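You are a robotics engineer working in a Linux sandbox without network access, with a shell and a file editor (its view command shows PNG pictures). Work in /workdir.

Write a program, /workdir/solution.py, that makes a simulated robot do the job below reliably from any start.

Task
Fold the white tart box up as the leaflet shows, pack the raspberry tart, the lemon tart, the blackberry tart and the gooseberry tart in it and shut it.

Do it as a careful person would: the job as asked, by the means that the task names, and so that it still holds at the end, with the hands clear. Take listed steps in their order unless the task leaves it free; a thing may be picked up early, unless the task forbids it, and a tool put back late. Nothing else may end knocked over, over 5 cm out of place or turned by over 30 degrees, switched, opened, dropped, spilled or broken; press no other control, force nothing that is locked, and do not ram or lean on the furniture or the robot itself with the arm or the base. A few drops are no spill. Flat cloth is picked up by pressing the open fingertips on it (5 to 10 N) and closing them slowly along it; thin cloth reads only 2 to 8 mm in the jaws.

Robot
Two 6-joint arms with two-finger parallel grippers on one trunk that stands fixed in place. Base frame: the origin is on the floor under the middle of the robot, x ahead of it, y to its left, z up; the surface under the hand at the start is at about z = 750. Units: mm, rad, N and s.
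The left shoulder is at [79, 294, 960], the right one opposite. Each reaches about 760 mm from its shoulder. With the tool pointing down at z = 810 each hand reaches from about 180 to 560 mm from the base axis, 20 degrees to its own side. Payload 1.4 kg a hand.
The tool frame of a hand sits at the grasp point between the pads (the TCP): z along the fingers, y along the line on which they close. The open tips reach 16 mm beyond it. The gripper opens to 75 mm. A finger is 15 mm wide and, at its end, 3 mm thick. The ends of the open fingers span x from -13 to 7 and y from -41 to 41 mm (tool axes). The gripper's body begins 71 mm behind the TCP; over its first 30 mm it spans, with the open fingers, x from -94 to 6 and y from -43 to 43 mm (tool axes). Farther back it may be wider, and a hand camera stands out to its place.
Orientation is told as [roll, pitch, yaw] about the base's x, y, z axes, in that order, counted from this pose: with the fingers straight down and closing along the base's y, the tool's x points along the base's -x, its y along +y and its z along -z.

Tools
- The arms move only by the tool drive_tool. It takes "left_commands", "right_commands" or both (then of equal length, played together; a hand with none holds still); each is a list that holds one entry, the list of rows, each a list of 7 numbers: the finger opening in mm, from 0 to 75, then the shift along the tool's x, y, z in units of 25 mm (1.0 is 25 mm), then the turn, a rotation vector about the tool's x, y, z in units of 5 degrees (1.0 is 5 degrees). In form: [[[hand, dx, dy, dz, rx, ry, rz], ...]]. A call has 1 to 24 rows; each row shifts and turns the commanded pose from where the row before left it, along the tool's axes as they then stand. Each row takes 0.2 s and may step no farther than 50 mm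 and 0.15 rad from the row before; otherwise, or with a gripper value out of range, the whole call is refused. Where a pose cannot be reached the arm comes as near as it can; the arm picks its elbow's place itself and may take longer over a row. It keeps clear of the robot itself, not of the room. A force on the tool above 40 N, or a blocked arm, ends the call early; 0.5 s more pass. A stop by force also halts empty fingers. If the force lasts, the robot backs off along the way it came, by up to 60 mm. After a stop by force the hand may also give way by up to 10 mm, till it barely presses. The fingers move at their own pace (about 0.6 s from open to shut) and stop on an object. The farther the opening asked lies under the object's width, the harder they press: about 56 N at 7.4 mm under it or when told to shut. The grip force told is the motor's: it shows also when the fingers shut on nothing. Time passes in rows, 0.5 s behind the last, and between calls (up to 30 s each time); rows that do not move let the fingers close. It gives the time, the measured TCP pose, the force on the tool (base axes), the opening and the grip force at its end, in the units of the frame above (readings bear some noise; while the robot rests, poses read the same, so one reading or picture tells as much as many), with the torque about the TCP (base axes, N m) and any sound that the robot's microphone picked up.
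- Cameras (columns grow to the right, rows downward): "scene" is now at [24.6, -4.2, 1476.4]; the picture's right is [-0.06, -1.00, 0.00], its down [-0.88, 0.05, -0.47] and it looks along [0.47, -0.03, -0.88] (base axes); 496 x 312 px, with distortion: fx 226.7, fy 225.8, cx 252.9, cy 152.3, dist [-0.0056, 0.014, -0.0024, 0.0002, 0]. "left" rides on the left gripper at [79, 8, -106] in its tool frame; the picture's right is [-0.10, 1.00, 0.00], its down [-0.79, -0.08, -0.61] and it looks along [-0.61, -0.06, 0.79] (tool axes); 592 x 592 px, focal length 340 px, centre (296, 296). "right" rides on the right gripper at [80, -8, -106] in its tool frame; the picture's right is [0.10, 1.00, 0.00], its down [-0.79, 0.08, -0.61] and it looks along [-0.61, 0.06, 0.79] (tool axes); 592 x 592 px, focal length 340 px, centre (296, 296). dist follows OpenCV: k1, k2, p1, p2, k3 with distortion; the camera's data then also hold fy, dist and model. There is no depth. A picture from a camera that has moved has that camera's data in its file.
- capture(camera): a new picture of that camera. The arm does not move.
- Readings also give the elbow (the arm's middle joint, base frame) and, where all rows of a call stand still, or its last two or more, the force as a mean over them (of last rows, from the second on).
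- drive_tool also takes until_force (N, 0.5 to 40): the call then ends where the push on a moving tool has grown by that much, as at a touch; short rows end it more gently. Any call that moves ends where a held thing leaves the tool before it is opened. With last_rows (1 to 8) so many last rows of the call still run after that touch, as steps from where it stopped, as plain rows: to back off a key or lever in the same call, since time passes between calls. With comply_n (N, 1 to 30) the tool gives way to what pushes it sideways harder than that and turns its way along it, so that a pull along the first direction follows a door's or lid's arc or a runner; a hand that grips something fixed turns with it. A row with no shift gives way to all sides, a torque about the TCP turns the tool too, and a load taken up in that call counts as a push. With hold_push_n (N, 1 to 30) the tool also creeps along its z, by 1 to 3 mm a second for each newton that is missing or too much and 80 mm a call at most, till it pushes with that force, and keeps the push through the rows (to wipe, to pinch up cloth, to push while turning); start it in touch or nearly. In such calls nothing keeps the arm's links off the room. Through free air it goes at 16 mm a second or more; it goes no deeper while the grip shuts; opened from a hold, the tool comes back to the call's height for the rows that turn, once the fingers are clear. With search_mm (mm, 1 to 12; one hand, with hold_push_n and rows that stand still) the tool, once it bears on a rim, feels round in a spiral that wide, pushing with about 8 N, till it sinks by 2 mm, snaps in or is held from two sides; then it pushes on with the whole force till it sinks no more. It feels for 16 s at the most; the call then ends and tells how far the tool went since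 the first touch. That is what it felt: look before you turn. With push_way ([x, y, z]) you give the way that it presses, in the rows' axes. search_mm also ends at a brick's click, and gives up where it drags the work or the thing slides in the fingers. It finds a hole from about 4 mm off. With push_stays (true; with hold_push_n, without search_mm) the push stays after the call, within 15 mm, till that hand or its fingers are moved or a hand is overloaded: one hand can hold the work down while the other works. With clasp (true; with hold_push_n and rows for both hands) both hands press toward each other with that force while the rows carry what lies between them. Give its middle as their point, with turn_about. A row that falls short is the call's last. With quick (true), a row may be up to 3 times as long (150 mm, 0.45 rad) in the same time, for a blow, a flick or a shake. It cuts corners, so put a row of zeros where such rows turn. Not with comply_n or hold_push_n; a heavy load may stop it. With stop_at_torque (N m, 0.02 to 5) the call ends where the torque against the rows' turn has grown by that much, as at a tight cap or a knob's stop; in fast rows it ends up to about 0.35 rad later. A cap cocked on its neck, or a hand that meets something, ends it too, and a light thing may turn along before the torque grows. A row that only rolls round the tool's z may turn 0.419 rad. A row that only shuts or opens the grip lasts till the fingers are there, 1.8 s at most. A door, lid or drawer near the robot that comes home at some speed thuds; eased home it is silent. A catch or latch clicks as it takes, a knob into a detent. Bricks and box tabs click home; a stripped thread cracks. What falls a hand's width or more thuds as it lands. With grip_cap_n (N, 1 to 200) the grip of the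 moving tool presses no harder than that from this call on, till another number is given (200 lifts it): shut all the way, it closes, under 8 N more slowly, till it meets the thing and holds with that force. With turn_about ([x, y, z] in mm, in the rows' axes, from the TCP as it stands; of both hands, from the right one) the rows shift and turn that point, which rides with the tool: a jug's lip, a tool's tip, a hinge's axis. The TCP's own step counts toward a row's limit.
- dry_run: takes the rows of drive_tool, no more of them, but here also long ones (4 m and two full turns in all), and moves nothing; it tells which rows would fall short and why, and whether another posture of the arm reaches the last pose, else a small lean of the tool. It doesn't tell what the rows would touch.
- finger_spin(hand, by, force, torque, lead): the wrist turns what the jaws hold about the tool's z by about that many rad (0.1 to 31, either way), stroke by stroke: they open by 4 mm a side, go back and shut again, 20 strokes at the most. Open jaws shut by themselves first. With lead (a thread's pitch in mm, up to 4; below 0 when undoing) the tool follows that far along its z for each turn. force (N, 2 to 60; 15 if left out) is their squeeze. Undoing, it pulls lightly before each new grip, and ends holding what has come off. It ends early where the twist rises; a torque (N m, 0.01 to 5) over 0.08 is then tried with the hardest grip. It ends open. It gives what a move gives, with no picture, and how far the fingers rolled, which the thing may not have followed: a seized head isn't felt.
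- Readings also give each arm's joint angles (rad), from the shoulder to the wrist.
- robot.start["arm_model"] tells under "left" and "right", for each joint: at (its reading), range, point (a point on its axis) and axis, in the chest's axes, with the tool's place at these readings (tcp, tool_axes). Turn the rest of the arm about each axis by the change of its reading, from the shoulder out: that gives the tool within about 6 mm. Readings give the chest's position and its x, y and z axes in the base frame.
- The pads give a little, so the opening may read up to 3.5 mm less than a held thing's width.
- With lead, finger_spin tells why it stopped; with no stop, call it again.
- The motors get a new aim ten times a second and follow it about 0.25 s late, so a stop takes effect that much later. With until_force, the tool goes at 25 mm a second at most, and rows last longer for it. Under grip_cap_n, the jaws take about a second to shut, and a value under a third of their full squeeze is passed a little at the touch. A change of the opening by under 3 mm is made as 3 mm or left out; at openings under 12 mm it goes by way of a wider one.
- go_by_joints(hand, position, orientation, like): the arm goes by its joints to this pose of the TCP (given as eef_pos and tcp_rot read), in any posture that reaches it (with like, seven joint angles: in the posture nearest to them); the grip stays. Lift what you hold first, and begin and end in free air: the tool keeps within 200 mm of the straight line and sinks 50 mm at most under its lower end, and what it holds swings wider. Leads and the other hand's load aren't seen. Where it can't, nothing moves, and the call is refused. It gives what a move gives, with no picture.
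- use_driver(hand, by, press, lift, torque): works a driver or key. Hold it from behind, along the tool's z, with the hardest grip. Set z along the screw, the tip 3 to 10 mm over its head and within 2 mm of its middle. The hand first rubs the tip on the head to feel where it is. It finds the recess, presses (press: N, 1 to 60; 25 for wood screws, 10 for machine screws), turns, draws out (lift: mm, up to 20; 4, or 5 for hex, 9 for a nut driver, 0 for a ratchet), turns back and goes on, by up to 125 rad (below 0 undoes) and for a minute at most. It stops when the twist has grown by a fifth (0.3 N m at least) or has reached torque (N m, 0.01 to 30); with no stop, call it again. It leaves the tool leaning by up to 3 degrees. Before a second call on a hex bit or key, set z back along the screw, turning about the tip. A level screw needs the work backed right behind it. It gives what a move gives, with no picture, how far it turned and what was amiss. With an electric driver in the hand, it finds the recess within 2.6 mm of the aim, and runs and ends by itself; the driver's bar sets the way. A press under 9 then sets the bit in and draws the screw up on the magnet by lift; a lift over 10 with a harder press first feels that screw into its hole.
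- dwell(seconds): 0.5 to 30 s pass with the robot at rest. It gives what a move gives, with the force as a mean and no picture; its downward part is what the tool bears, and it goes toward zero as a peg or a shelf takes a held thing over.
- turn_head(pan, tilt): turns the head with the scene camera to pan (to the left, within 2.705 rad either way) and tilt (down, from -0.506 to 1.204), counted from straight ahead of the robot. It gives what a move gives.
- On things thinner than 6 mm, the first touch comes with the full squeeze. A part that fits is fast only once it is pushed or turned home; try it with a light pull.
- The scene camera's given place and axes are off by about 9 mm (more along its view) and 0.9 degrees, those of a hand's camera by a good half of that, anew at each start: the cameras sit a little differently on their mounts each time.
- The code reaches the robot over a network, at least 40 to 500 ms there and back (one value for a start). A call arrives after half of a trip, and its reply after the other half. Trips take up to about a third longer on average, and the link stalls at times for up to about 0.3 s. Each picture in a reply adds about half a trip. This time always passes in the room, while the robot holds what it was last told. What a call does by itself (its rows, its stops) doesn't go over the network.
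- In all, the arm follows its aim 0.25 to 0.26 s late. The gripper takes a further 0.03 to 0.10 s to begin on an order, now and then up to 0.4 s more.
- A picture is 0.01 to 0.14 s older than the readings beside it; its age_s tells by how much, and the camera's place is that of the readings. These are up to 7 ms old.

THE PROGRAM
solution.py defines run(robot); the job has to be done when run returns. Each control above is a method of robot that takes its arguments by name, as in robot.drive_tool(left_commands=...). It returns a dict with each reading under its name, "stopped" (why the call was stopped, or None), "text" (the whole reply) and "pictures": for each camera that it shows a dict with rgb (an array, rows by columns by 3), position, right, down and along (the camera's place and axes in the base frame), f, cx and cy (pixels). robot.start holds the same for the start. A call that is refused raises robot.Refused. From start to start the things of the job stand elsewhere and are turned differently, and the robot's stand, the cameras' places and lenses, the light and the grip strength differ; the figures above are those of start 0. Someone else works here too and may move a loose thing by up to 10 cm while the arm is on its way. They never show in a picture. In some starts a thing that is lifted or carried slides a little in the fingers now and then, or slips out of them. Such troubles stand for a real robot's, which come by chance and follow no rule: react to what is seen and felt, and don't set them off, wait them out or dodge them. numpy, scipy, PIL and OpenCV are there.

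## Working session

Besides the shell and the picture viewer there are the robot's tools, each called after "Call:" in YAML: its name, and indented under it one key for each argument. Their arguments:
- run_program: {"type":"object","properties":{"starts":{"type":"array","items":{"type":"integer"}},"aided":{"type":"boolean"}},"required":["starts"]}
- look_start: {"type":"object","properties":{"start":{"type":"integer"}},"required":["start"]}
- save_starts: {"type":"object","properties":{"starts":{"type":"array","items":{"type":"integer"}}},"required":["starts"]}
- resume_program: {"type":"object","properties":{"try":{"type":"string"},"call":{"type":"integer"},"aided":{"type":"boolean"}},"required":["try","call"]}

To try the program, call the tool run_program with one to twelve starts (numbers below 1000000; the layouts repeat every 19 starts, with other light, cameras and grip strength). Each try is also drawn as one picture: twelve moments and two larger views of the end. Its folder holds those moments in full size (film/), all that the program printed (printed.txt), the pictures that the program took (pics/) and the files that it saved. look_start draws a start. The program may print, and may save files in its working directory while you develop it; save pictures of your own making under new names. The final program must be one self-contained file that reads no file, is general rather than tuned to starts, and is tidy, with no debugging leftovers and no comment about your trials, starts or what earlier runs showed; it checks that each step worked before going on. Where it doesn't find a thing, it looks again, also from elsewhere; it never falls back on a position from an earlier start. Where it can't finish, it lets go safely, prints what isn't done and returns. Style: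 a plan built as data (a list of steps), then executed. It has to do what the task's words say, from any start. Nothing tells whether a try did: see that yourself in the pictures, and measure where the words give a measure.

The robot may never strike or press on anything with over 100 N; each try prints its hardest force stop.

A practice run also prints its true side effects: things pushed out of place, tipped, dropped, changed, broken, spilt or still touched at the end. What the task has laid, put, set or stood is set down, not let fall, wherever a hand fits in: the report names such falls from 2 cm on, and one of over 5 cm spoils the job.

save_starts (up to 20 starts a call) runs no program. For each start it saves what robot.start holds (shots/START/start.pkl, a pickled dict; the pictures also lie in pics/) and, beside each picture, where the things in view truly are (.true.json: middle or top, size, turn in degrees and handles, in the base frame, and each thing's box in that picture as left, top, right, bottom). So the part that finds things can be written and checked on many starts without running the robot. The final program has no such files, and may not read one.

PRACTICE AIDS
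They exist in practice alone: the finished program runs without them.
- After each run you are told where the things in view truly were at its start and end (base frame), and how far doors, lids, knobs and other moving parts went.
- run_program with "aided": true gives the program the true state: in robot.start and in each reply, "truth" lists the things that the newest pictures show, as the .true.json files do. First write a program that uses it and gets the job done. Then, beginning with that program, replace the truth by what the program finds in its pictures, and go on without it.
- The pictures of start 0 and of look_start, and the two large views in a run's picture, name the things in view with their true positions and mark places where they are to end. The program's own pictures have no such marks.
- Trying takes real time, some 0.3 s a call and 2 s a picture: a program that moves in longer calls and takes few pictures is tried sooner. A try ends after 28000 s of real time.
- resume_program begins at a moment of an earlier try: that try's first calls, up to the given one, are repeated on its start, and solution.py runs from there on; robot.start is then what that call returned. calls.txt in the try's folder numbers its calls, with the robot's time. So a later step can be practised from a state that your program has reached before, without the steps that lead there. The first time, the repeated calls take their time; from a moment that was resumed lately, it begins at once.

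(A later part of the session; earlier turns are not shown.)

```bash
cd /workdir; cat fin/5_arm* fin/6_rig*
```

```text
# ---------------------------------------------------------------- the arms


class Arm:
    """One arm: its command, and the errors between what its motors read and where it truly is."""

    # Joint offsets, sag of three joints per N m, turn and shift of the camera on its mount.
    PRIOR = np.r_[np.zeros(6), 0.0012, 0.0016, 0.0065, np.zeros(6)]
    SPREAD = np.r_[np.full(6, 0.035), 0.0007, 0.0007, 0.002, np.full(3, 0.007), np.full(3, 4.0)]
    TIP_CORNER = np.array([5.9, 1.7, 15.7])

    def __init__(self, start, hand):
        self.hand, self.chain, self.errors = hand, Chain(start, hand), self.PRIOR.copy()
        (position, rotation), (eye, axes) = read_pose(start, hand), View(start["pictures"][hand]).pose
        self.mount = rotation.T @ (eye - position), rotation.T @ axes
        self.sightings, self.tips = [], None
        self.offset, self.cap, self.holding, self.in_step = np.zeros(3), 200, False, True
        self.take_over(start, start[hand + "_width"])

    def take_over(self, reply, width):
        """Goes on from where the hand is."""
        self.q = self.sent = self.joints(reply)
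        self.lead, self.trim, self.goal = np.zeros(6), np.zeros(3), self.pose_at(self.q, width)

    def joints(self, reply):
        q = np.array(reply[self.hand + "_joint angles"])[Chain.JOINTS]
        exact = self.chain.inverse(*read_pose(reply, self.hand), q)
        return q if exact is None else exact

    def bend(self, weight, errors):
        return errors[:6] + np.r_[0, errors[6:9], 0, 0] * weight

    def true_pose(self, q):
        return self.chain.forward(q + self.bend(self.chain.weight(q), self.errors))[:2]

    def pose_at(self, q, width):
        position, rotation = self.true_pose(q)
        return Pose(WORLD.local(position + rotation @ TIP), rotation, width)

    def camera_on(self, position, rotation, errors):
        return position + rotation @ (self.mount[0] + errors[12:]), rotation @ self.mount[1] @ turn(errors[9:12])

    def solve(self, pose, q=None):
        """The motor angles (near q) that truly put the finger tips at this pose, or None."""
        position = WORLD.world(pose.tip) - pose.rotation @ TIP
        first = self.chain.postures(position, pose.rotation) if q is None else q + self.errors[:6]
        true = self.chain.inverse(position, pose.rotation, first)
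        return None if true is None else true - self.bend(self.chain.weight(true - self.errors[:6]), self.errors)

    def balls(self, q, width):
        """The hand, wrist and forearm (the last seven) as balls in the base frame, for one posture or many."""
        position, rotation, points, _ = self.chain.forward(q + self.errors[:6])
        hand = hand_balls(width)
        shares = np.linspace(0, 1, 7)[:, None]
        centres = np.concatenate([hand[:, :3] @ np.swapaxes(rotation, -1, -2) + position[..., None, :],
                                  points[..., 4:5, :], points[..., 3:5, :].mean(-2, keepdims=True),
                                  points[..., 2:3, :] * shares + points[..., 3:4, :] * (1 - shares)], -2)
        radii = np.broadcast_to(np.r_[hand[:, 3], np.full(9, 42.0)][:, None], centres.shape[:-1] + (1,))
        return np.concatenate([centres, radii], -1)

    def cover(self, q, width):
        """Balls that cover all of the arm in a picture."""
        points = self.chain.forward(q + self.errors[:6])[2]
        links = np.r_[np.linspace(points[1], points[2], 8), np.linspace(points[2], points[3], 10)]
        return np.r_[self.balls(q, width) + [0, 0, 0, 9], np.c_[links, np.r_[np.full(8, 70), np.linspace(75, 52, 10)]]]

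    def rows_for(self, poses):
        """For each pose of the base frame the row of drive_tool and the arm's state after it."""
        q, lead, sent, rows = self.q, self.lead, self.sent, []
        for pose in poses:
            before, q = q, self.solve(pose.but(shift=self.trim), q)
            if q is None:
                raise Trouble(f"the {self.hand} hand cannot reach far enough")
            lead = np.clip(lead + 2 * (q - before), -Chain.FRICTION, Chain.FRICTION)
            command = q + lead + self.chain.effort(q, pose.push) * (Chain.GIVE + Chain.HIDDEN_GIVE)
            command = np.clip(command, self.chain.limits[:, 0] + 0.035, self.chain.limits[:, 1] - 0.035)
            step = self.chain.step(sent, command)
            count = int(max(np.linalg.norm(step[:3]) / 46, np.linalg.norm(step[3:]) / 0.143)) + 1
            for part in np.linspace(sent, command, count + 1)[1:]:
                row = np.r_[np.clip(pose.width, 0, 75), self.chain.step(sent, part) / np.repeat([25, np.radians(5)], 3)]
                rows.append((row.tolist(), (q, lead, part, pose)))
                sent = part
        return rows

    def add_sighting(self, q, fit):
        covariance = fit.covariance[3:, 3:] + np.diag(np.repeat([0.003, 0.8], 3) ** 2)
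        whiten = np.linalg.inv(np.linalg.cholesky(covariance))
        self.sightings.append((q, self.chain.weight(q), fit.box, *fit.pose, whiten))

    def misfits(self, errors, box):
        """All sightings of the flat blank and of the finger tips against the model, in standard deviations."""
        parts = [(errors - self.PRIOR) / self.SPREAD]
        for q, weight, seen, eye, axes, whiten in self.sightings:
            position, rotation = self.camera_on(*self.chain.forward(q + self.bend(weight, errors))[:2], errors)
            rotation = seen.rotation @ box.rotation.T @ rotation
            parts.append(whiten @ np.r_[rotvec(rotation @ axes.T), seen.world(box.local(position)) - eye])
        if self.tips:
            lens, pixels, width = self.tips
            corners = np.array([(self.TIP_CORNER + EY * width / 2) * [1, side, 1] for side in (-1, 1)])
            parts.append((project(corners, self.camera_on(np.zeros(3), np.eye(3), errors), *lens) - pixels).ravel())
        return np.concatenate(parts)


def fit_errors(arms, guess):
    """Fits both arms' errors and the blank's place to all sightings; gives that place."""
    spread = np.array([10.0, 10.0, 1.7])

    def misfits(x):
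        parts = [arm.misfits(errors, Frame(*x[30:])) for arm, errors in zip(arms, x[:30].reshape(2, -1))]
        return np.concatenate(parts + [(x[30:] - guess.values) / spread])

    first = np.concatenate([arm.errors for arm in arms] + [guess.values])
    scale = np.r_[Arm.SPREAD, Arm.SPREAD, spread]
    x = least_squares(misfits, first, x_scale=scale, loss="soft_l1", f_scale=2.0, max_nfev=20).x
    for arm, errors in zip(arms, x[:30].reshape(2, -1)):
        arm.errors = errors
        arm.goal = arm.pose_at(arm.q, arm.goal.width)
    return Frame(*x[30:])


def body_gap(balls):
    """How far balls are from the robot's platform and from the arms' feet."""
    x, y, z, radius = np.moveaxis(balls, -1, 0)
    platform = np.hypot(np.maximum(x - 146, 0), np.maximum(z - 835, 0))
    foot = np.hypot(np.maximum(np.hypot(x - 60, np.abs(y) - 300) - 40, 0), np.maximum(z - 990, 0))
    return (np.minimum(platform, foot) - radius).min(-1)
# ---------------------------------------------------------------- moving and looking

# One way to do something: the hand, what speaks against it, its poses in the box frame, and the details.
Option = namedtuple("Option", "hand cost poses detail", defaults=[None])
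BULK = np.array([(79, 0, -112, 21), (-78, -28, -80, 17), (-78, 28, -80, 17), (-10, -28, -80, 17), (-10, 28, -80, 17),
                 (-44, 0, -112, 31), (-44, 0, -166, 42), (1, -3, 12, 5), (1, 3, 12, 5)], float)
PARKED = {hand: Pose((230, y, 180), attitude(0), 75) for hand, y in zip(HANDS, (400, -400))}
AT_EASE = 20.0


def fill(start, path, speed, spin):
    """The path with so many more poses that no row is longer than speed (mm) or spin (degrees)."""
    poses = []
    for pose in path:
        push = np.linalg.norm(pose.push - start.push)
        length = max((np.linalg.norm(pose.tip - start.tip) + push) / speed, push / 4,
                     np.degrees(np.linalg.norm(rotvec(start.rotation.T @ pose.rotation))) / spin)
        count = max(1, int(np.ceil(length - 1e-3)))
        poses += [start.toward(pose, (i + 1) / count) for i in range(count)]
        start = pose
    return poses


def joint_path(postures):
    def count(a, b):
        return int(np.abs((b - a) * [1, 1, 1, 0.55, 0.55, 0.5]).max() / 0.06) + 2

    return np.concatenate([np.linspace(a, b, count(a, b))[1:] for a, b in zip(postures, postures[1:])])


class Rig:
    """Moves the hands in the box frame, and keeps track of the box."""

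    def __init__(self, robot):
        self.robot, self.reply = robot, robot.start
        self.arms = {hand: Arm(robot.start, hand) for hand in HANDS}
        self.box, self.shape, self.room = Frame(400, -100, 0), Shape({}), None
        self.eye, self.last_views, self.tints, self.clicks = None, {}, {}, 0
        self.sheet, self.tarts, self.packed = None, {}, {}

    def for_arm(self, hand, pose):
        """A pose of the box frame as the arm's model has to take it."""
        return pose.seen_from(WORLD, self.box).but(shift=-self.arms[hand].offset)

    def in_box(self, hand, pose):
        return pose.but(shift=self.arms[hand].offset).seen_from(self.box, WORLD)

    def goal(self, hand):
        return self.in_box(hand, self.arms[hand].goal)

    def width(self, hand):
        return self.reply[hand + "_width"]

    def joints(self, hand):
        """The joints' angles, less what the hand's push has bent them by."""
        arm = self.arms[hand]
        q = arm.joints(self.reply)
        return q - arm.chain.effort(q, arm.goal.push) * Chain.HIDDEN_GIVE

    def where(self, hand):
        """The pose that the hand has got to."""
        return self.in_box(hand, self.arms[hand].pose_at(self.joints(hand), self.width(hand)))

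    def call(self, control, **arguments):
        try:
            self.reply = {**self.reply, **getattr(self.robot, control)(**arguments)}
        except self.robot.Refused as refusal:
            raise Trouble(f"{control} was refused: {refusal}") from refusal
        self.clicks += sum(line.count("click") for line in self.reply["text"].split("\n") if line.startswith("heard"))

    def pause(self, seconds):
        self.call("dwell", seconds=seconds)

    def go(self, hand, *path, speed=35.0, spin=6.5, rest=0, cap=None):
        """Takes a hand through poses; it rests for so many rows at the end. cap limits the grip from now on."""
        arm = self.arms[hand]
        poses = fill(arm.goal, [self.for_arm(hand, pose) for pose in path], speed, spin)
        rows = arm.rows_for(poses + poses[-1:] * rest)
        while rows:
            extra, arm.cap = ({}, arm.cap) if cap in (None, arm.cap) else ({"grip_cap_n": cap}, cap)
            self.call("drive_tool", **{hand + "_commands": [[row for row, _ in rows[:24]]]}, **extra)
            stop, short = self.reply["stopped"], f"{hand} hand out of reach" in self.reply["text"]
            done = int(re.search(r"row (\d+)", stop)[1]) if stop and "row" in stop else min(len(rows), 24)
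            (arm.q, arm.lead, arm.sent, arm.goal), rows = rows[done - 1][1], rows[done:]
            if stop or short:
                arm.take_over(self.reply, arm.goal.width)
                arm.in_step = False
                if short or arm.holding or "left the tool" not in stop:
                    raise Trouble(stop or f"the {hand} arm is in the robot's own way")
                rows = arm.rows_for([state[-1] for _, state in rows] or poses[-1:])
            if arm.holding and self.width(hand) < 0.8:
                raise Trouble(f"the {hand} hand has lost its hold")

    def settle(self, hand, axes=(1, 1, 0), within=1.5):
        """Shifts the command until the tips rest at their goal despite the joints' friction."""
        arm = self.arms[hand]
        for _ in range(2):
            miss = (self.goal(hand).tip - self.where(hand).tip) * axes
            if np.linalg.norm(miss) > within:
                arm.trim = np.clip(arm.trim + 0.7 * self.box.rotation @ miss, -12, 12)
                self.go(hand, self.goal(hand))

    def clearance(self, hand, postures, width):
        """How clear the arm stays of everything on a way through these postures; its ends may come nearer."""
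        other = self.arms[OTHER[hand]]
        balls = self.arms[hand].balls(postures, width)
        near = self.shape.gap(np.concatenate([self.box.local(balls[..., :3]), balls[..., 3:]], -1))
        near = np.minimum(near, self.room.gap(balls)) if self.room else near
        far = np.minimum(gap_between(balls, other.balls(other.q, other.goal.width)), body_gap(balls[:, :-7])) - 12
        steps = np.arange(len(postures))
        return (np.minimum(near, far) + np.maximum(0, 20 - 6 * np.minimum(steps, steps[::-1]))).min()

    def travel(self, hand, pose):
        """Takes a hand through free air, by the shortest of several ways that keeps clear of everything."""
        arm = self.arms[hand]
        if not arm.in_step:
            self.call("go_by_joints", hand=hand, position=list(self.reply[hand + "_eef_pos"]),
                      orientation=list(self.reply[hand + "_tcp_rot"]), like=list(self.reply[hand + "_joint angles"]))
            arm.in_step = True
            arm.take_over(self.reply, arm.goal.width)
        last = arm.solve(self.for_arm(hand, pose))
        if last is None:
            raise Trouble(f"the {hand} hand cannot reach far enough")
        if np.abs(last - arm.q).max() > 0.5:
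            arm.offset, arm.trim = np.zeros(3), np.zeros(3)

        def exits(end, q):
            raised = [arm.solve(end.back(back).but(shift=EZ * up), q)
                      for back, up in ((0, 40), (40, 0), (0, 90), (50, 50), (90, 0))]
            return [[q]] + [[q, high] for high in raised if high is not None and arm.chain.room(high) > 0.03]

        ways = []
        for out, home in product(exits(arm.goal, arm.q), exits(self.for_arm(hand, pose), last)):
            middles = [(out[-1] + home[-1]) / 2 - np.array([0, 0.8, 0.3, -1.1, 0, 0]) * rise for rise in (0.2, 0.45)]
            ways += [joint_path(out + middle + home[::-1])
                     for middle in [[]] + [[q] for q in middles if arm.chain.room(q) > 0.04]]
        best, widest = None, -np.inf
        for way in sorted(ways, key=len):
            gap = self.clearance(hand, way, max(arm.goal.width, pose.width))
            best, widest = (way, gap) if gap > widest + 1 else (best, widest)
            if widest > 18:
                break
        self.note_gap(hand, widest)
        path = [self.in_box(hand, arm.pose_at(q, arm.goal.width if i < 2 else pose.width)) for i, q in enumerate(best)]
        self.go(hand, *path[:-1], pose, speed=42, spin=8)

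    def note_gap(self, hand, gap):
        pass

    def park(self, *hands):
        for hand in hands:
            if np.linalg.norm(self.arms[hand].goal.tip - PARKED[hand].tip) > 15:
                self.travel(hand, PARKED[hand].seen_from(self.box, WORLD))

    def comfort(self, places, options, margin=15):
        """For each place of the box and each option, the least room (mm, or half degrees) left to the arm."""
        count = max(len(option.poses) for option in options)
        paths = [(option.poses + option.poses[-1:] * count)[:count] for option in options]
        tips = np.array([[pose.tip for pose in path] for path in paths])
        rotations = np.array([[pose.rotation for pose in path] for path in paths])
        bulk = np.tile(BULK, tips.shape[:2] + (1, 1))
        bulk[..., -2:, 1] += np.multiply.outer([[pose.width for pose in path] for path in paths], [-0.5, 0.5])
        result = np.empty((len(places), len(options)))
        for hand, arm in self.arms.items():
            own = np.array([option.hand == hand for option in options])
            for i, place in enumerate(places if own.any() else []):
                rotation = place.rotation @ rotations[own]
                position = place.world(tips[own]) - rotation @ TIP
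                balls = bulk[own]
                balls[..., :3] = position[..., None, :] + balls[..., :3] @ np.swapaxes(rotation, -1, -2)
                room = 2 * np.degrees(arm.chain.room(arm.chain.postures(position, rotation) - arm.errors[:6]))
                result[i, own] = np.min([room, body_gap(balls) - 30, self.room.gap(balls) - margin], (0, 2))
        return result

    def worth(self, places, options):
        return np.minimum(self.comfort(places, options), AT_EASE) - [option.cost for option in options]

    def view(self, camera):
        """A new picture, with its camera where the calibration has it and the arms masked."""
        self.call("capture", camera=camera)
        view = View(self.reply["pictures"][camera])
        for hand, arm in self.arms.items():
            if hand == camera:
                view.pose = arm.camera_on(*arm.true_pose(self.joints(hand)), arm.errors)
                view.hide(arm.balls(self.joints(hand), self.width(hand))[:22] + [0, 0, 0, 1.5])
                view.hidden[450:] = True
                self.last_views[hand] = copy(view)
        view.pose = self.eye if camera == "scene" and self.eye else view.pose
        for hand in set(HANDS) - {camera}:
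            view.hide(self.arms[hand].cover(self.joints(hand), self.width(hand)))
        view.grade(self.room.is_wood if self.room else before_robot, self.tints.get(camera))
        return view

    def sight(self, hand, reach=25, swing=6, unsure=None):
        """Finds the box, and the unsure creases' angles, in a hand's picture; corrects the hand by it."""
        view, arm = self.view(hand), self.arms[hand]
        fit = locate(view, self.box, self.shape, reach, swing, unsure or {})
        tip = WORLD.world(arm.pose_at(self.joints(hand), 0).tip)
        arm.offset = fit.pose[0] + fit.pose[1] @ view.pose[1].T @ (tip - view.pose[0]) - tip
        self.box, self.shape = fit.box, fit.shape

    def glance(self, hand, reach=15, swing=4):
        """A sighting from nearby, where too little of the box may show."""
        with suppress(Trouble):
            self.sight(hand, reach, swing)

    def vantages(self, hand, unsure):
        """Poses from which this hand's camera can measure the unsure creases, each with the doubt that it leaves."""
        target = np.mean([self.shape.point(name, PANELS[name].hinge) for name in unsure] + [np.zeros(3)], 0)
        options, arm, rated = [], self.arms[hand], []
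        for yaw, (lean, slant), far in product(range(0, 360, 30), ((-10, 40), (5, 22), (10, 35), (30, 20)), (310, 400)):
            rotation = attitude(yaw, lean)
            pose = Pose(target - rotation @ (far * np.array([-sin(slant), 0, cos(slant)]) + CAMERA), rotation, 75)
            if self.shape.gap(pose.balls()) > 25:
                options.append(Option(hand, 0, [pose]))
        for option, comfort in zip(options, self.comfort([self.box], options)[0]):
            if comfort > 8:
                view, pose = copy(self.last_views[hand]), option.poses[0].seen_from(WORLD, self.box)
                view.pose = arm.camera_on(WORLD.world(pose.tip) - pose.rotation @ TIP, pose.rotation, arm.errors)
                view.back(self.room.is_wood)
                view.dark = view.hidden
                doubts, length = Fit(view, self.box, self.shape, [30, 30, 8], dict.fromkeys(unsure, 10.0)).foresee()
                cost = doubts[2:].sum() + doubts[:2].sum() / 4 + 1500 / (length + 1)
                rated.append(Option(hand, cost + np.linalg.norm(pose.tip - arm.goal.tip) / 400, option.poses, view))
        return [option._replace(cost=option.cost + ambiguity(option.detail, self.box, self.shape, unsure))
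                for option in sorted(rated, key=lambda option: option.cost)[:12]]

    def inspect(self, unsure, reach=45, swing=12):
        """Measures the box's place and creases from a good viewpoint; tries another if that shows too little."""
        options = sorted((option for hand in HANDS for option in self.vantages(hand, unsure)),
                         key=lambda option: option.cost)
        for hand, _, (pose,), _ in options[:1] + options[3:4]:
            self.park(OTHER[hand])
            self.travel(hand, pose)
            with suppress(Trouble):
                return self.sight(hand, reach, swing, unsure)
        self.survey(unsure)

    def survey(self, unsure=None, reach=140, swing=35):
        """Finds the box and maps the table with the head's camera, with both hands out of the way."""
        self.park(*HANDS)
        view = self.view("scene")
        fit = locate(view, self.box, self.shape, reach, swing, unsure or {})
        self.box, self.shape, self.room = fit.box, fit.shape, Room(view, fit.box, fit.shape)
        if self.sheet is not None:
            self.sheet = self.room.sort_things(self.sheet)
        return view


def before_robot(points):
    """A part of the room that is likely to be table."""
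    return (np.abs(points[..., 0] - 440) < 120) & (np.abs(points[..., 1] + 180) < 280)
```

```bash
cd /workdir; cat fin/7_holds* fin/9_plan*
```

```text
# ---------------------------------------------------------------- holding and placing the box

GRIP_DEPTH = 27
ON_TABLE = np.array([(x, y, 0) for x, y in oblong(-90, 90, -120, 120)])


class Grip:
    """A hold on a panel's faces: where along its crease, how far from it, the fingers' lean and which way round."""

    def __init__(self, name, along, depth, lean, flip):
        panel = PANELS[name]
        self.name, self.along, self.depth, self.lean, self.flip = name, along, depth, lean, flip
        self.tip = panel.hinge + panel.axis * along + panel.out * depth
        ahead, across = -panel.out * cos(lean) - panel.axis * sin(lean), EZ * flip
        self.rotation = np.c_[np.cross(across, ahead), across, ahead]

    def on(self, shape, width=0, press=0):
        return Pose(shape.point(self.name, self.tip), shape.places[self.name][0] @ self.rotation, width, -press * EZ)

    def around(self, shape, held, width):
        """Open jaws that stand as for the shape held, but with the panel as it is between them."""
        panel = PANELS[self.name]
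        middle = self.tip + panel.out * (panel.length - self.depth) / 2
        return self.on(held, width).but(shift=shape.point(self.name, middle) - held.point(self.name, middle))


def grips(name, alongs, leans, depth=GRIP_DEPTH):
    return [Grip(name, along, depth, lean, flip) for along, lean, flip in product(alongs, leans, (1, -1))]


def blend(first, last, share):
    return Shape({name: first[name] + (last[name] - first[name]) * share for name in PANELS})


def grip_options(shape, candidates, stages, width, cost=0.0, hand="right"):
    """Ways to take a panel and lead it through the stages; each has the poses to come, to hold and to leave."""
    name = candidates[0].name
    paths = []
    for grip in candidates:
        around = grip.around(shape, stages[0], width)
        paths.append([around.back(55), around] + [grip.on(stage) for stage in stages] + [grip.on(stages[-1], 34).back(45)])
    balls = np.array([[pose.balls() for pose in path] for path in paths])
    coming = np.minimum(shape.gap(balls[:, :2]).min(1), shape.gap((balls[:, 0] + 2 * balls[:, 1]) / 3))
    holding = np.min([stage.gap(balls[:, 2 + i], family(name)) for i, stage in enumerate(stages)], 0)
    return [Option(hand, cost + abs(grip.lean) % 90 / 25 + abs(grip.along) / 40 + max(0, 10 - before) + 2 * max(0, 3 - after),
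                   path, (grip, stages))
            for grip, path, before, after in zip(candidates, paths, coming, holding) if before > 2 and after > -3]


def choose(rig, options, places=None):
    if not options:
        raise Trouble("there is no room for the hand")
    return options[rig.worth(places or [rig.box], options).min(0).argmax()]


def take(rig, option):
    """Takes hold of a panel, and checks that the card is in the jaws."""
    hand, (hover, around, held) = option.hand, option.poses[:3]
    rig.travel(hand, hover)
    rig.glance(hand, 25, 6)
    rig.go(hand, hover, around, speed=10)
    rig.go(hand, around.but(width=20), around.but(width=20), around.toward(held, 0.3).but(width=14),
           around.toward(held, 0.6).but(width=0), held, speed=8, rest=4, cap=200)
    for squeeze in (45, 34):
        if rig.reply[hand + "_gripper_force"] < 30:
            rig.go(hand, held, rest=3, cap=squeeze)
    if not 1.0 < rig.width(hand) < 6.0:
        raise Trouble(f"the {option.detail[0].name} is not in the jaws")
    rig.arms[hand].holding = True


def leave(rig, hand, pose, width=40):
    rig.go(hand, pose, speed=15)
    rig.arms[hand].holding = False
    rig.go(hand, pose.but(width=14), pose.but(width=width), pose.but(width=width), pose.but(width=width).back(55), speed=15)


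def lead(rig, hand, grip, first, last, step, press=0):
    """Turns the panel in the jaws from one shape of the card to another."""
    count = int(abs(last[grip.name] - first[grip.name]) / step) + 2
    rig.go(hand, *(grip.on(blend(first, last, share), press=press) for share in np.linspace(0, 1, count)), speed=15)


def between(first, last, share):
    return Frame(*(first.values + (last.values - first.values) * share))


def carry(rig, hand, place):
    """Slides the box to a place by the wall that is in the jaws."""
    if place.distance(rig.box) > 1:
        held = rig.goal(hand).but(push=np.zeros(3))
        path = [held.seen_from(rig.box, between(rig.box, place, share)) for share in np.linspace(0.2, 1, 5)]
        rig.go(hand, *path, speed=12, spin=3, rest=1)
        rig.box = place


def free_space(rig, places, ground):
    """How clear of other things the card lies at each place, and how far these points of it are on the table."""
    points = rig.shape.edges()[0][::3]
    balls = np.array([np.c_[place.world(points), np.zeros(len(points))] for place in places])
    depth = rig.room.depth[rig.room.cells(np.array([place.world(ground) for place in places]))].min(1)
    return np.min([rig.room.gap(balls) - 8, body_gap(balls), depth], 0)


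def best_place(rig, demands, hint, pull=0.02, ground=ON_TABLE):
    """A place for the box at which each list of options has a good one: where it is, or else near the hint."""
    if not all(demands):
        raise Trouble("there is no room for the hand")
    hint = Frame(*hint)
    places = [Frame(*(hint.values + change))
              for change in product(spread_of(120, 15), spread_of(175, 25), spread_of(40, 8))]
    halfway = free_space(rig, [between(rig.box, place, 0.5) for place in places], ON_TABLE)
    space = np.minimum(free_space(rig, places, ground), halfway + 8)
    losses = pull * np.array([place.distance(hint) for place in places]) + np.maximum(0, 12 - space) * np.where(space < 0, 3, 1)

    def worth(place):
        worths = [rig.worth([place], options).max() for options in demands]
        return min(worths) + 0.1 * (np.mean(worths) - min(worths))

    bound = min(AT_EASE - min(option.cost for option in options) for options in demands)
    off_table = max(0, -rig.room.depth[rig.room.cells(rig.box.world(ground))].min())
    best, top = rig.box, worth(rig.box) - pull * rig.box.distance(hint) - 3 * off_table + 5
    for i in np.argsort(losses)[:600]:
        if bound - losses[i] <= top:
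            break
        if (score := worth(places[i]) - losses[i]) > top:
            best, top = places[i], score
    return best


def side_options(rig, sides, leans=range(-40, 41, 20)):
    """Ways to take the box by a side wall that stands."""
    return [option for side in sides if rig.shape[side] > 30 for option in grip_options(
        rig.shape, grips(side, (-45, -20, 0, 20, 45), leans), [rig.shape.but({side: 90})], 56, abs(rig.shape[side] - 90) / 10)]


def let_side_go(rig, hand, grip):
    """Opens the jaws on a side wall while they follow it to where it springs."""
    if rig.shape[grip.name] > 70:
        return leave(rig, hand, grip.on(rig.shape))
    rig.arms[hand].holding = False
    held, around = rig.goal(hand), grip.around(rig.shape, rig.shape.but({grip.name: 90}), 50)
    rig.go(hand, *(held.toward(around, share).but(width=width) for share, width in ((0.3, 0), (0.6, 6), (0.9, 10), (1, 14))),
           around, around, around.back(45), speed=15)


def bring(rig, place):
    """Moves the box to a place, with a new hold on the way if need be."""
    for _ in range(3):
        if place.distance(rig.box) < 20:
            return
        options = side_options(rig, SIDES)
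        options += [option._replace(hand="left", cost=option.cost + 6) for option in options]
        for share in (1, 0.65, 0.35):
            goal = between(rig.box, place, share)
            option = choose(rig, options, [rig.box, goal])
            if rig.comfort([rig.box, goal], [option]).min() > 4:
                break
        rig.park(OTHER[option.hand])
        take(rig, option)
        carry(rig, option.hand, goal)
        let_side_go(rig, option.hand, option.detail[0])
        rig.glance(option.hand, 40, 10)


def arrange(rig, demands, hint, pull=0.02, ground=ON_TABLE):
    bring(rig, best_place(rig, demands, hint, pull, ground))


def take_side_to(rig, options, hint, pull=0.02):
    """Takes a side wall and slides the box by it to where the option goes well; gives that option."""
    place = best_place(rig, [options], hint, pull)
    there = rig.worth([place], options)[0]
    here = rig.worth([rig.box], [option._replace(poses=option.poses[:3]) for option in options])[0]
    if np.minimum(here, there).max() < min(there.max() - 4, 8):
        bring(rig, place)
        here = rig.worth([rig.box], [option._replace(poses=option.poses[:3]) for option in options])[0]
    option = options[np.minimum(here, there).argmax()]
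    rig.park(OTHER[option.hand])
    take(rig, option)
    carry(rig, option.hand, place)
    return option


def arm_balls(rig, option):
    """The balls of an arm at each pose of an option."""
    arm, poses = rig.arms[option.hand], [pose.seen_from(WORLD, rig.box) for pose in option.poses]
    rotations = np.array([pose.rotation for pose in poses])
    q = arm.chain.postures(WORLD.world([pose.tip for pose in poses]) - rotations @ TIP, rotations)
    return arm.balls(q - arm.errors[:6], max(pose.width for pose in poses))


def beside(rig, options, busy, part=slice(None)):
    """The best option among those that stay clear of the other arm, which goes through the option busy."""
    theirs = arm_balls(rig, busy).reshape(-1, 4)
    gaps = [gap_between(arm_balls(rig, option)[part], theirs).min() - 25 for option in options]
    scores = np.min([rig.comfort([rig.box], options)[0], gaps, np.full(len(options), AT_EASE)], 0)
    return options[(scores - [option.cost for option in options]).argmax()]


def pin(rig, option, force):
    """Holds the card down with the finger tips."""
    hover, spot = option.poses
    if np.linalg.norm(rig.goal(option.hand).tip - spot.tip) > 12 or not rig.goal(option.hand).push.any():
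        unpin(rig, option.hand)
        rig.travel(option.hand, hover)
        rig.go(option.hand, spot.but(shift=15 * EZ), speed=15)
        rig.go(option.hand, spot, spot.but(push=-force * EZ), speed=6, rest=1)


def unpin(rig, hand, lift=45):
    if rig.goal(hand).push.any():
        pose = rig.goal(hand).but(push=np.zeros(3))
        rig.go(hand, pose, pose.but(shift=lift * EZ), speed=12)
# ---------------------------------------------------------------- the plan

# wanted: the least angles that creases must keep for the step to count; moved: the creases that it may leave anywhere.
Step = namedtuple("Step", "name action arguments wanted moved", defaults=[(), {}, ()])
EARS = ("far front ear", "far back ear", "near back ear", "near front ear")
PLAN = [
    Step("find the blank and the tarts", find_things),
    Step("learn the arms' errors", calibrate),
    Step("stand one side up", stand_sides, (1,), moved=SIDES),
    Step("stand the other side up", stand_sides, (2,), moved=SIDES),
    Step("turn the four ears in", fold_ears, (EARS,), dict.fromkeys(EARS, 60)),
    Step("raise the front wall", tip_box, ("front wall", 78, 96, 35, (390, -275, 5)), {"front wall": 24}),
    Step("lock the inner wall", hem, moved=("front wall", "wall top", "inner wall")),
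    Step("raise the back wall", tip_box, ("back wall", 90, 90, 30, (380, -100, -10)), {"back wall": 18}),
    Step("fold the flap in", fold_flap, ("flap", 95, (410, -170, 12)), {"flap": 40}),
    Step("start the near wing", fold_flap, ("near wing", 105, (410, -170, 12)), {"near wing": 40}),
    Step("fold the near wing in", fold_flap, ("near wing", 158, (420, -110, -40)), {"near wing": 78}),
    Step("start the far wing", fold_flap, ("far wing", 105, (420, -110, -40)), {"far wing": 40}),
    Step("fold the far wing in", fold_flap, ("far wing", 158, (420, -110, -40)), {"far wing": 78}),
    *(Step(f"pack the {name} tart", pack, (name,)) for name in FILLINGS),
    Step("shut the lid", shut_lid, (), {"back wall": 80, "lid": 84}),
]


def let_go(rig):
    """Opens both hands where they are and draws them back into free air."""
    for hand, arm in rig.arms.items():
        arm.holding = False
        with suppress(Trouble):
            pose = rig.goal(hand).but(push=np.zeros(3))
            if rig.shape.gap(pose.balls()) < 30 or pose.tip[2] < 60:
                wide = pose.but(width=max(pose.width, 60))
                rig.go(hand, pose.but(width=max(pose.width, 14)), wide, rest=3, cap=200)
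                rig.go(hand, wide.back(45), wide.back(45).but(shift=25 * EZ), speed=10)


def recover(rig, step):
    """Lets go and looks how things stand; says whether that has become clear."""
    let_go(rig)
    names = [name for name in (*step.wanted, *step.moved) if name not in SIDES + EARS or rig.shape[name] < 77]
    unsure = {name: (-22 if name in EARS else 0, 102) for name in names}
    with suppress(Trouble):
        if rig.tints:
            rig.survey(unsure)
            rig.inspect(unsure, 20, 6)
        return True
    return False


def carry_out(rig, step):
    """Tries a step until it is seen to have worked; says whether it has."""
    for _ in range(4):
        try:
            step.action(rig, *step.arguments)
        except Trouble as trouble:
            print(f"{step.name}: {trouble}")
            if not (recover(rig, step) and step.wanted):
                continue
        if all(rig.shape[name] >= least for name, least in step.wanted.items()):
            return True
    return False


def run(robot):
    rig = Rig(robot)
    for i, step in enumerate(PLAN):
        if not carry_out(rig, step):
            let_go(rig)
            print("Not done:", "; ".join(rest.name for rest in PLAN[i:]))
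            break
    else:
        print("The box is folded, packed and shut.")
    with suppress(Trouble):
        rig.park(*HANDS)
```

```bash
cd /workdir; sed -n 1,330p fin/8_steps*
```

```text
# ---------------------------------------------------------------- getting ready


def find_tarts(rig, view):
    """Finds the tarts that are not packed yet in the head's picture."""
    near_things = distance_transform_edt(~rig.room.things) < 3
    discs = find_discs(view, np.array([420, 0]), 450, TABLE + 21, lambda points: near_things[rig.room.cells(points)])
    if discs and rig.sheet is None:
        rig.sheet = max((disc[1] for disc in discs), key=lambda middle: sum(
            score for score, other, _ in discs if np.linalg.norm(other - middle) < 135))
    if rig.sheet is not None:
        rig.sheet = rig.room.sort_things(rig.sheet)
        discs = [(score - 0.15 * (np.linalg.norm((middle - rig.sheet)[:2]) > 100), middle, tint) for score, middle, tint in discs]
    rig.tarts = name_tarts(discs, [name for name in FILLINGS if name not in rig.packed])


def find_things(rig):
    """Finds the flat blank, the table and the tarts."""
    rig.park(*HANDS)
    for pan, swing in ((-0.1, 60), (-0.35, 180), (0.15, 180)):
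        rig.call("turn_head", pan=pan, tilt=1.1)
        rig.room = rig.eye = rig.sheet = None
        with suppress(Trouble):
            find_tarts(rig, rig.survey(reach=260, swing=swing))
            if len(rig.tarts) == len(FILLINGS):
                return
    raise Trouble("the blank and the four tarts are not all to be seen")


def viewpoints(rig, hand):
    """Six poses, all turned differently, from which a hand's camera sees the flat blank."""
    chance, foot = np.random.default_rng(1), rig.box.local(rig.arms[hand].chain.points[0])
    for spin in np.linspace(-80, 80, 6):
        options = []
        for x, y, lean, pitch, roll, slant, far in chance.uniform((-70, -170, 0, -10, -20, 17, 190),
                                                                 (70, 150, 25, 15, 20, 40, 320), (60, 7)):
            facing = np.degrees(np.arctan2(y - foot[1], x - foot[0]))
            rotation = attitude(facing, lean) @ DOWN @ about(EZ, spin) @ about(EX, roll) @ attitude(0, pitch)
            tip = np.array([x, y, 0]) - rotation @ (far * np.array([-sin(slant), 0, cos(slant)]) + CAMERA)
            if tip[2] > 55:
                options.append(Option(hand, far / 100, [Pose(tip, rotation, 75)]))
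        best = options[(np.minimum(rig.comfort([rig.box], options, 35)[0], 30) - [one.cost for one in options]).argmax()]
        yield best.poses[0]


def calibrate(rig):
    """Learns where the hands and cameras truly are, from pictures of the flat blank."""
    rig.eye = None
    rig.survey()
    guess = rig.box
    for hand in HANDS[::-1]:
        arm, pictures = rig.arms[hand], []
        arm.sightings, tints = [], []
        for pose in viewpoints(rig, hand):
            rig.travel(hand, pose)
            view = rig.view(hand)
            pictures.append(view.rgb)
            view.spread = np.repeat([0.05, 12.0], 3)
            fit = align(view, guess, rig.shape, 60, 12)
            view.pose, view.spread = fit.pose, np.repeat([0.1, 30.0], 3)
            fit = Fit(view, fit.box, rig.shape, [0.01] * 3).refine(4, 2, 2)
            if fit.share > 0.75 and fit.length > 250:
                arm.add_sighting(arm.joints(rig.reply), fit)
                tints.append((view.wood, view.white))
        pixels = find_finger_tips(pictures)
        arm.tips = None if pixels is None else ((view.focal, view.centre), pixels, rig.width(hand))
        rig.park(hand)
        if len(arm.sightings) < 3:
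            raise Trouble(f"the {hand} hand has seen too little of the blank")
        rig.tints[hand] = np.median(tints, 0)
    view = rig.survey()
    if rig.box.distance(guess) > 8:
        raise Trouble("the blank has moved")
    rig.box = fit_errors(list(rig.arms.values()), guess)
    view.spread = np.repeat([0.02, 12.0], 3)
    rig.eye = Fit(view, rig.box, rig.shape, [0.01] * 3).refine(30, 20, 12, 7, 4, 4).pose
    find_tarts(rig, rig.survey(reach=10, swing=2))


# ---------------------------------------------------------------- the sides


class Pinch:
    """A hand over a flat side wall, with one finger on the base and the other beyond the wall's edge."""

    def __init__(self, grip):
        panel = PANELS[grip.name]
        self.grip, self.out, self.axis, self.length = grip, panel.out, panel.axis, panel.length
        self.hinge = panel.hinge + panel.axis * grip.along + EZ * CARD / 2
        self.rotation = grip.on(Shape({grip.name: 90})).rotation

    def pose(self, inside, roll, width, height=0, press=0, jaws=None):
        """The inner tip stands so far inside the crease, and the hand is rolled about it."""
        tilt = about(self.axis, roll)
        return Pose(self.hinge - inside * self.out + height * EZ + tilt @ self.out * width / 2, tilt @ self.rotation,
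                    width if jaws is None else jaws, -press * EZ)

    def span(self, inside, angle, overlap):
        """Roll and opening for the wall at this angle, with its edge so far up the outer finger."""
        x, z = inside + self.length * cos(angle), self.length * sin(angle)
        width = np.sqrt(x * x + z * z - overlap * overlap)
        return np.degrees(np.arctan2(z, x) - np.arctan2(overlap, width)), width

    def biting(self, angle, overlap, width=None, out=0, jaws=0):
        """The upright hand with the wall's edge so far up its outer finger."""
        width = overlap / np.tan(np.radians(angle)) + CARD / sin(angle) if width is None else width
        edge = self.hinge + self.out * (self.length * cos(angle) + CARD / 2 * sin(angle))
        return Pose(edge + self.out * (out - width / 2) + EZ * (self.length * sin(angle) - CARD - overlap), self.rotation, jaws)


def pinch_options(rig, sides):
    options = []
    for side in sides:
        for grip in grips(side, (-45, -22, 0, 22, 45), (-12, 0, 12)):
            pinch = Pinch(grip)
            poses = [pinch.pose(20, 0, 75, 30), pinch.pose(20, -2, 75), pinch.pose(14, 34, 58),
                     grip.around(Shape({side: 50}), Shape({side: 90}), 50).back(45)]
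            if min(rig.shape.but({side: 0}).gap(pose.balls()[8:], family(side)) for pose in poses) > 3:
                cost = abs(grip.along) / 10 + abs(grip.lean) / 2
                options += [Option(hand, cost + (hand == "left") * 2, poses, pinch) for hand in HANDS]
    return options


def nick(rig, hand, pinch, angle):
    """Pinches a wall by its edge and rolls the hand, so that the crease keeps a first bend."""
    flat, press = angle < 5, 14
    roll, overlap, squeeze = (-2.2, 0, 13) if flat else (-0.5, pinch.length * sin(angle) + 0.5, 8)
    top = 38 + 1.2 * angle
    rig.go(hand, pinch.pose(20, roll, 75, 6), speed=6, rest=2)
    rig.glance(hand, 12, 3)
    rig.go(hand, pinch.pose(20, roll, 75, 5), rest=1)
    rig.settle(hand)
    rig.go(hand, pinch.pose(20, roll, 75), pinch.pose(20, roll, 75, press=press), speed=3, rest=2)
    press += np.clip(0.6 * (22 - rig.reply[hand + "_contact_force"][2]), -4, 6)
    closing = [pinch.pose(20 + flat * (width - 75) / 4, roll, width, press=press) for width in (72, 69, *range(68, 59, -1))]
    rig.go(hand, *closing[:2], speed=99, cap=200)
    rig.go(hand, *(pose.but(width=0) for pose in closing[2:]), speed=99, rest=2, cap=squeeze)
    width = rig.width(hand)
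    inside = width - pinch.length * cos(angle)
    if inside > 5:
        path = [pinch.pose(inside, early, width, 0, press, 0) for early in np.arange(roll, 3, 0.6)]
        path += [pinch.pose(inside, *pinch.span(inside, now, overlap), 0, press, 0) for now in np.arange(angle + 6, top + 1, 2)]
        rig.go(hand, *path, speed=99, rest=20)
        roll = pinch.span(inside, top, overlap)[0]
    inside = max(inside, 5)
    opening = np.linspace(rig.width(hand), 75, 5)[1:]
    rig.go(hand, *(pinch.pose(inside, roll, width, press=8) for width in opening), speed=99, cap=200)
    rig.go(hand, pinch.pose(inside, roll, 75), pinch.pose(inside, roll, 75, 8), pinch.pose(inside, 0, 75, 8),
           pinch.pose(20, 0, 75, 30), spin=5)
    rig.shape = rig.shape.but({pinch.grip.name: rest_after(top)})


def bite(rig, hand, pinch, angle):
    """Shuts the upright jaws on a wall that stands up a little, which draws it upright between them."""
    overlap, grip = pinch.length * sin(angle) - 4, pinch.grip
    width = overlap / np.tan(np.radians(angle)) + CARD / sin(angle)
    rig.go(hand, pinch.biting(angle, overlap, 75, 10, 75), speed=5, rest=1)
    rig.go(hand, pinch.biting(angle, overlap, width + 6, 3, width + 6), speed=4, rest=2, cap=200)
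    angles = [angle, angle, *np.arange(angle, 88.1, 2 if angle < 30 else 4)]
    rig.go(hand, *(pinch.biting(now, overlap) for now in angles), speed=99)
    rig.pause(4)
    rig.shape = rig.shape.but({grip.name: 50 if rig.width(hand) > 1 else angle})
    let_side_go(rig, hand, Grip(grip.name, grip.along, pinch.length - overlap, grip.lean, grip.flip))


def raise_side(rig, sides):
    """Brings the handiest of these side walls a stage further up."""
    options = pinch_options(rig, sides)
    if max(rig.shape[side] for side in SIDES) > 35:
        ground = np.r_[ON_TABLE * [1, 0.8, 1], [PANELS[sides[0]].out * 150]]
        arrange(rig, [options], (385, -225, -10), ground=ground)
    for i, option in enumerate(options):
        pinch = option.detail
        depth = rig.room.depth[rig.room.cells(rig.box.world(pinch.hinge + 57 * pinch.out))]
        options[i] = option._replace(cost=option.cost + 2 * max(0, 5 - depth) - rig.shape[pinch.grip.name])
    hand, _, poses, pinch = choose(rig, options)
    side = pinch.grip.name
    rig.park(OTHER[hand])
    rig.travel(hand, poses[0])
    rig.sight(hand)
    (bite if rig.shape[side] > 14.5 else nick)(rig, hand, pinch, rig.shape[side])
    rig.inspect({side: (0, 64)})


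def fold_side(rig, side):
    """Folds a side wall far over, so that it springs back upright."""
    stages = [rig.shape.but({side: angle}) for angle in (90, 120, 150, 88)]
    options = grip_options(rig.shape, grips(side, (-45, -20, 0, 20, 45), range(-40, 41, 10), 28), stages, 56)
    option = take_side_to(rig, options, (385, -230, -10) if side == "far side" else (360, -215, -20))
    hand, grip = option.hand, option.detail[0]
    lead(rig, hand, grip, stages[0], stages[2], 4, press=4)
    rig.pause(8)
    lead(rig, hand, grip, stages[2], stages[3], 7, press=2)
    leave(rig, hand, grip.on(stages[3]))
    rig.shape = rig.shape.but({side: 87} | dict.fromkeys(family(side)[1:], -14))
    rig.inspect({side: (44, 100)})


def stand_sides(rig, count):
    """Works on the side walls until so many of them stand."""
    for _ in range(10):
        low = sorted((side for side in SIDES if rig.shape[side] < 80), key=lambda side: -rig.shape[side])
        if len(low) <= len(SIDES) - count:
            return
        if rig.shape[low[0]] > 35:
            fold_side(rig, low[0])
        else:
            raise_side(rig, low)
    raise Trouble("the side wall does not stay up")


def ear_options(rig, ear):
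    """Holds on an ear from above. Where the fingers widen toward the crease, they keep farther from it."""
    side, up = PANELS[ear].parent, PANELS[ear].axis @ PANELS[PANELS[ear].parent].out
    top, depth, lean = (140, 35, 90) if "front" in ear else (149, 39, 80)
    stages = [rig.shape.but({side: 90, ear: angle}) for angle in (max(0, rig.shape[ear]), 45, 90, top, rest_after(top))]
    holds = [Grip(ear, 8 * up, 33, 90 * up, up), Grip(ear, 8 * up, depth, lean * up, -up)]
    return grip_options(rig.shape, holds, stages, 50)


def fold_ears(rig, ears):
    """Turns the ears in while the left hand keeps the blank from spinning."""
    ears = [ear for ear in ears if rig.shape[ear] < 60]
    pins = []
    for x, heading, lean in product((-55, 0, 55), range(45, 151, 15), (30, 48)):
        spot = Pose((x, 174, 4.5), about(EZ, heading) @ about(EY, lean) @ attitude(270))
        pins.append(Option("left", abs(x) / 30, [spot.but(shift=40 * EZ), spot]))
    arrange(rig, [ear_options(rig, ear) for ear in ears] + [pins], (390, -260, 0))
    pinned = None
    for ear in ears:
        option = choose(rig, ear_options(rig, ear))
        grip, stages = option.detail
        spot = beside(rig, [one._replace(cost=-6) if one.poses is pinned else one for one in pins], option)
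        if spot.poses is not pinned:
            rig.park("right")
            unpin(rig, "left")
            pin(rig, spot, 8)
            pinned = spot.poses
        take(rig, option)
        lead(rig, "right", grip, stages[0], stages[3], 5.5)
        rig.pause(7)
        lead(rig, "right", grip, stages[3], stages[4], 6)
        leave(rig, "right", grip.on(stages[4]), 30)
        rig.shape = rig.shape.but({ear: stages[4][ear]})
    unpin(rig, "left")
    rig.inspect(dict.fromkeys(ears, (-14, 14)))


# ---------------------------------------------------------------- the front and back walls


def tipping(first, wall, top):
    """The hand's way as it tips the box. It bears down only once it is over the wall, lest the box turn in the jaws."""
    panel, poses = PANELS[wall], []
    for share in np.linspace(0, 1, top // 5 + 1):
        tilt = about(panel.axis, -top * share)
        lift, press = np.interp(share, (0, 0.1, 0.55, 0.8), (0, 7, 7, 0)), np.interp(share, (0.7, 0.95), (0, 6))
        poses.append(Pose(panel.hinge + tilt @ (first.tip - panel.hinge) + lift * EZ, tilt @ first.rotation, 0, -press * EZ))
    return poses


def tip_box(rig, wall, top, side_angle, rest, hint):
    """Creases a wall by tipping the box onto it against the table."""
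    options = []
    for option in side_options(rig, ["near side"], range(-50, 51, 5)):
        grip = option.detail[0]
        path = tipping(grip.on(rig.shape.but({"near side": side_angle})), wall, top)
        lever = (PANELS[wall].hinge - path[0].tip) @ PANELS[wall].out
        if lever < 75 and Shape({}).gap(path[-1].balls()) > 4:
            options.append(Option(option.hand, option.cost + (lever - 45) / 4,
                                  option.poses[:3] + path[3::3] + path[-1:], (grip, path)))
    hand, _, _, (grip, path) = take_side_to(rig, options, hint, 0.04)
    rig.go(hand, path[0], spin=3)
    rig.go(hand, *path[:len(path) // 2], spin=4, speed=10)
    rig.go(hand, *path[len(path) // 2:], spin=4, speed=10)
    rig.pause(8)
    rig.go(hand, *path[::-1], spin=5, speed=15)
    leave(rig, hand, grip.on(rig.shape))
    rig.shape = rig.shape.but({wall: rest})
    rig.inspect({wall: (0, 60)})


def on_inner_wall(wall, top, inner, depth, slope, width, force, down=0):
    """The left hand's upper finger on the outside of the inner wall, with the three front creases at these angles."""
    shape = Shape({"front wall": wall, "wall top": top, "inner wall": inner})
    spot = shape.point("inner wall", (0, PANELS["inner wall"].hinge[1] + depth, -0.5 if width else -2))
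    tilt = about(EX, -slope)
    return Pose(spot + tilt @ EY * width / 2, tilt @ attitude(0, 22), width, force * shape.places["inner wall"][0][:, 2] - down * EZ)


def softening(wall):
    """The shut fingers raise the front wall, bend the wall top over the ears and draw it back to bend it further."""
    poses = [on_inner_wall(*row) for row in (
        (wall - 10, 0, 0, 22, 50, 0, 0), (wall + 8, 1, 1, 24, 50, 0, 1), (68, 3, 3, 28, 50, 0, 2),
        (90, 6, 5, 30, 50, 0, 2), (90, 32, 10, 30, 45, 0, 2), (88, 58, 12, 28, 40, 0, 2),
        (80, 80, 10, 26, 35, 0, 0, 4), (65, 95, 7, 26, 35, 0, 0, 5), (50, 106, 4, 26, 35, 0, 0, 6),
        (38, 114, 2, 26, 35, 0, 0, 6))]
    return [poses[0].but(shift=(0, 35, 60)), poses[0].but(shift=(0, 30, 12))] + poses


def closing():
    """The upper finger turns the inner wall down while the lower one comes to back the front wall."""
    poses = [on_inner_wall(*row) for row in (
        (38, 58, 2, 32, 35, 30, 0), (60, 70, 3, 32, 35, 40, 1), (78, 80, 5, 32, 30, 55, 2), (86, 90, 10, 32, 25, 60, 4),
        (88, 90, 30, 32, 20, 60, 5), (90, 90, 55, 32, 10, 50, 5, 1.5), (90, 90, 75, 32, 0, 36, 5, 1.5),
        (90, 90, 90, 32, -3, 26, 5, 1.5))]
    return [poses[0].but(shift=(0, 10, 25))] + poses


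def seat_tabs(rig, pinched):
    """Pinches the double wall and eases the grip so that the tabs sink; presses its top if they have not clicked."""
    rig.go("left", pinched, speed=2)
    rig.go("left", pinched.but(width=0), rest=4)
    rig.pause(2)
    for squeeze in (25, 15, 10, 7, 5):
        rig.go("left", pinched.but(width=0), rest=5, cap=squeeze)
    rig.go("left", pinched.but(width=16), rest=2, cap=200)
    rig.go("left", pinched.but(width=60), rest=2)
    rig.go("left", pinched.but(width=60, shift=55 * EZ), speed=12)
    if rig.clicks < 2:
        top = pinched.but(tip=(0, 88, 51), width=4)
        rig.go("left", top.but(shift=12 * EZ), rest=3)
        rig.go("left", top, *(top.but(push=(0, sideways, -10)) for sideways in (0, 3, -3, 3, 0)), top, speed=4)
    rig.go("left", pinched.but(width=60, shift=80 * EZ), speed=12)


def hem(rig):
    """Turns the wall top and the inner wall over the ears and pinches them down until both tabs click."""
    soften, close = softening(min(rig.shape["front wall"], 50)), closing()
    pinched = close[-1].but(tip=(0, 88, 18), width=12, push=np.zeros(3))
```

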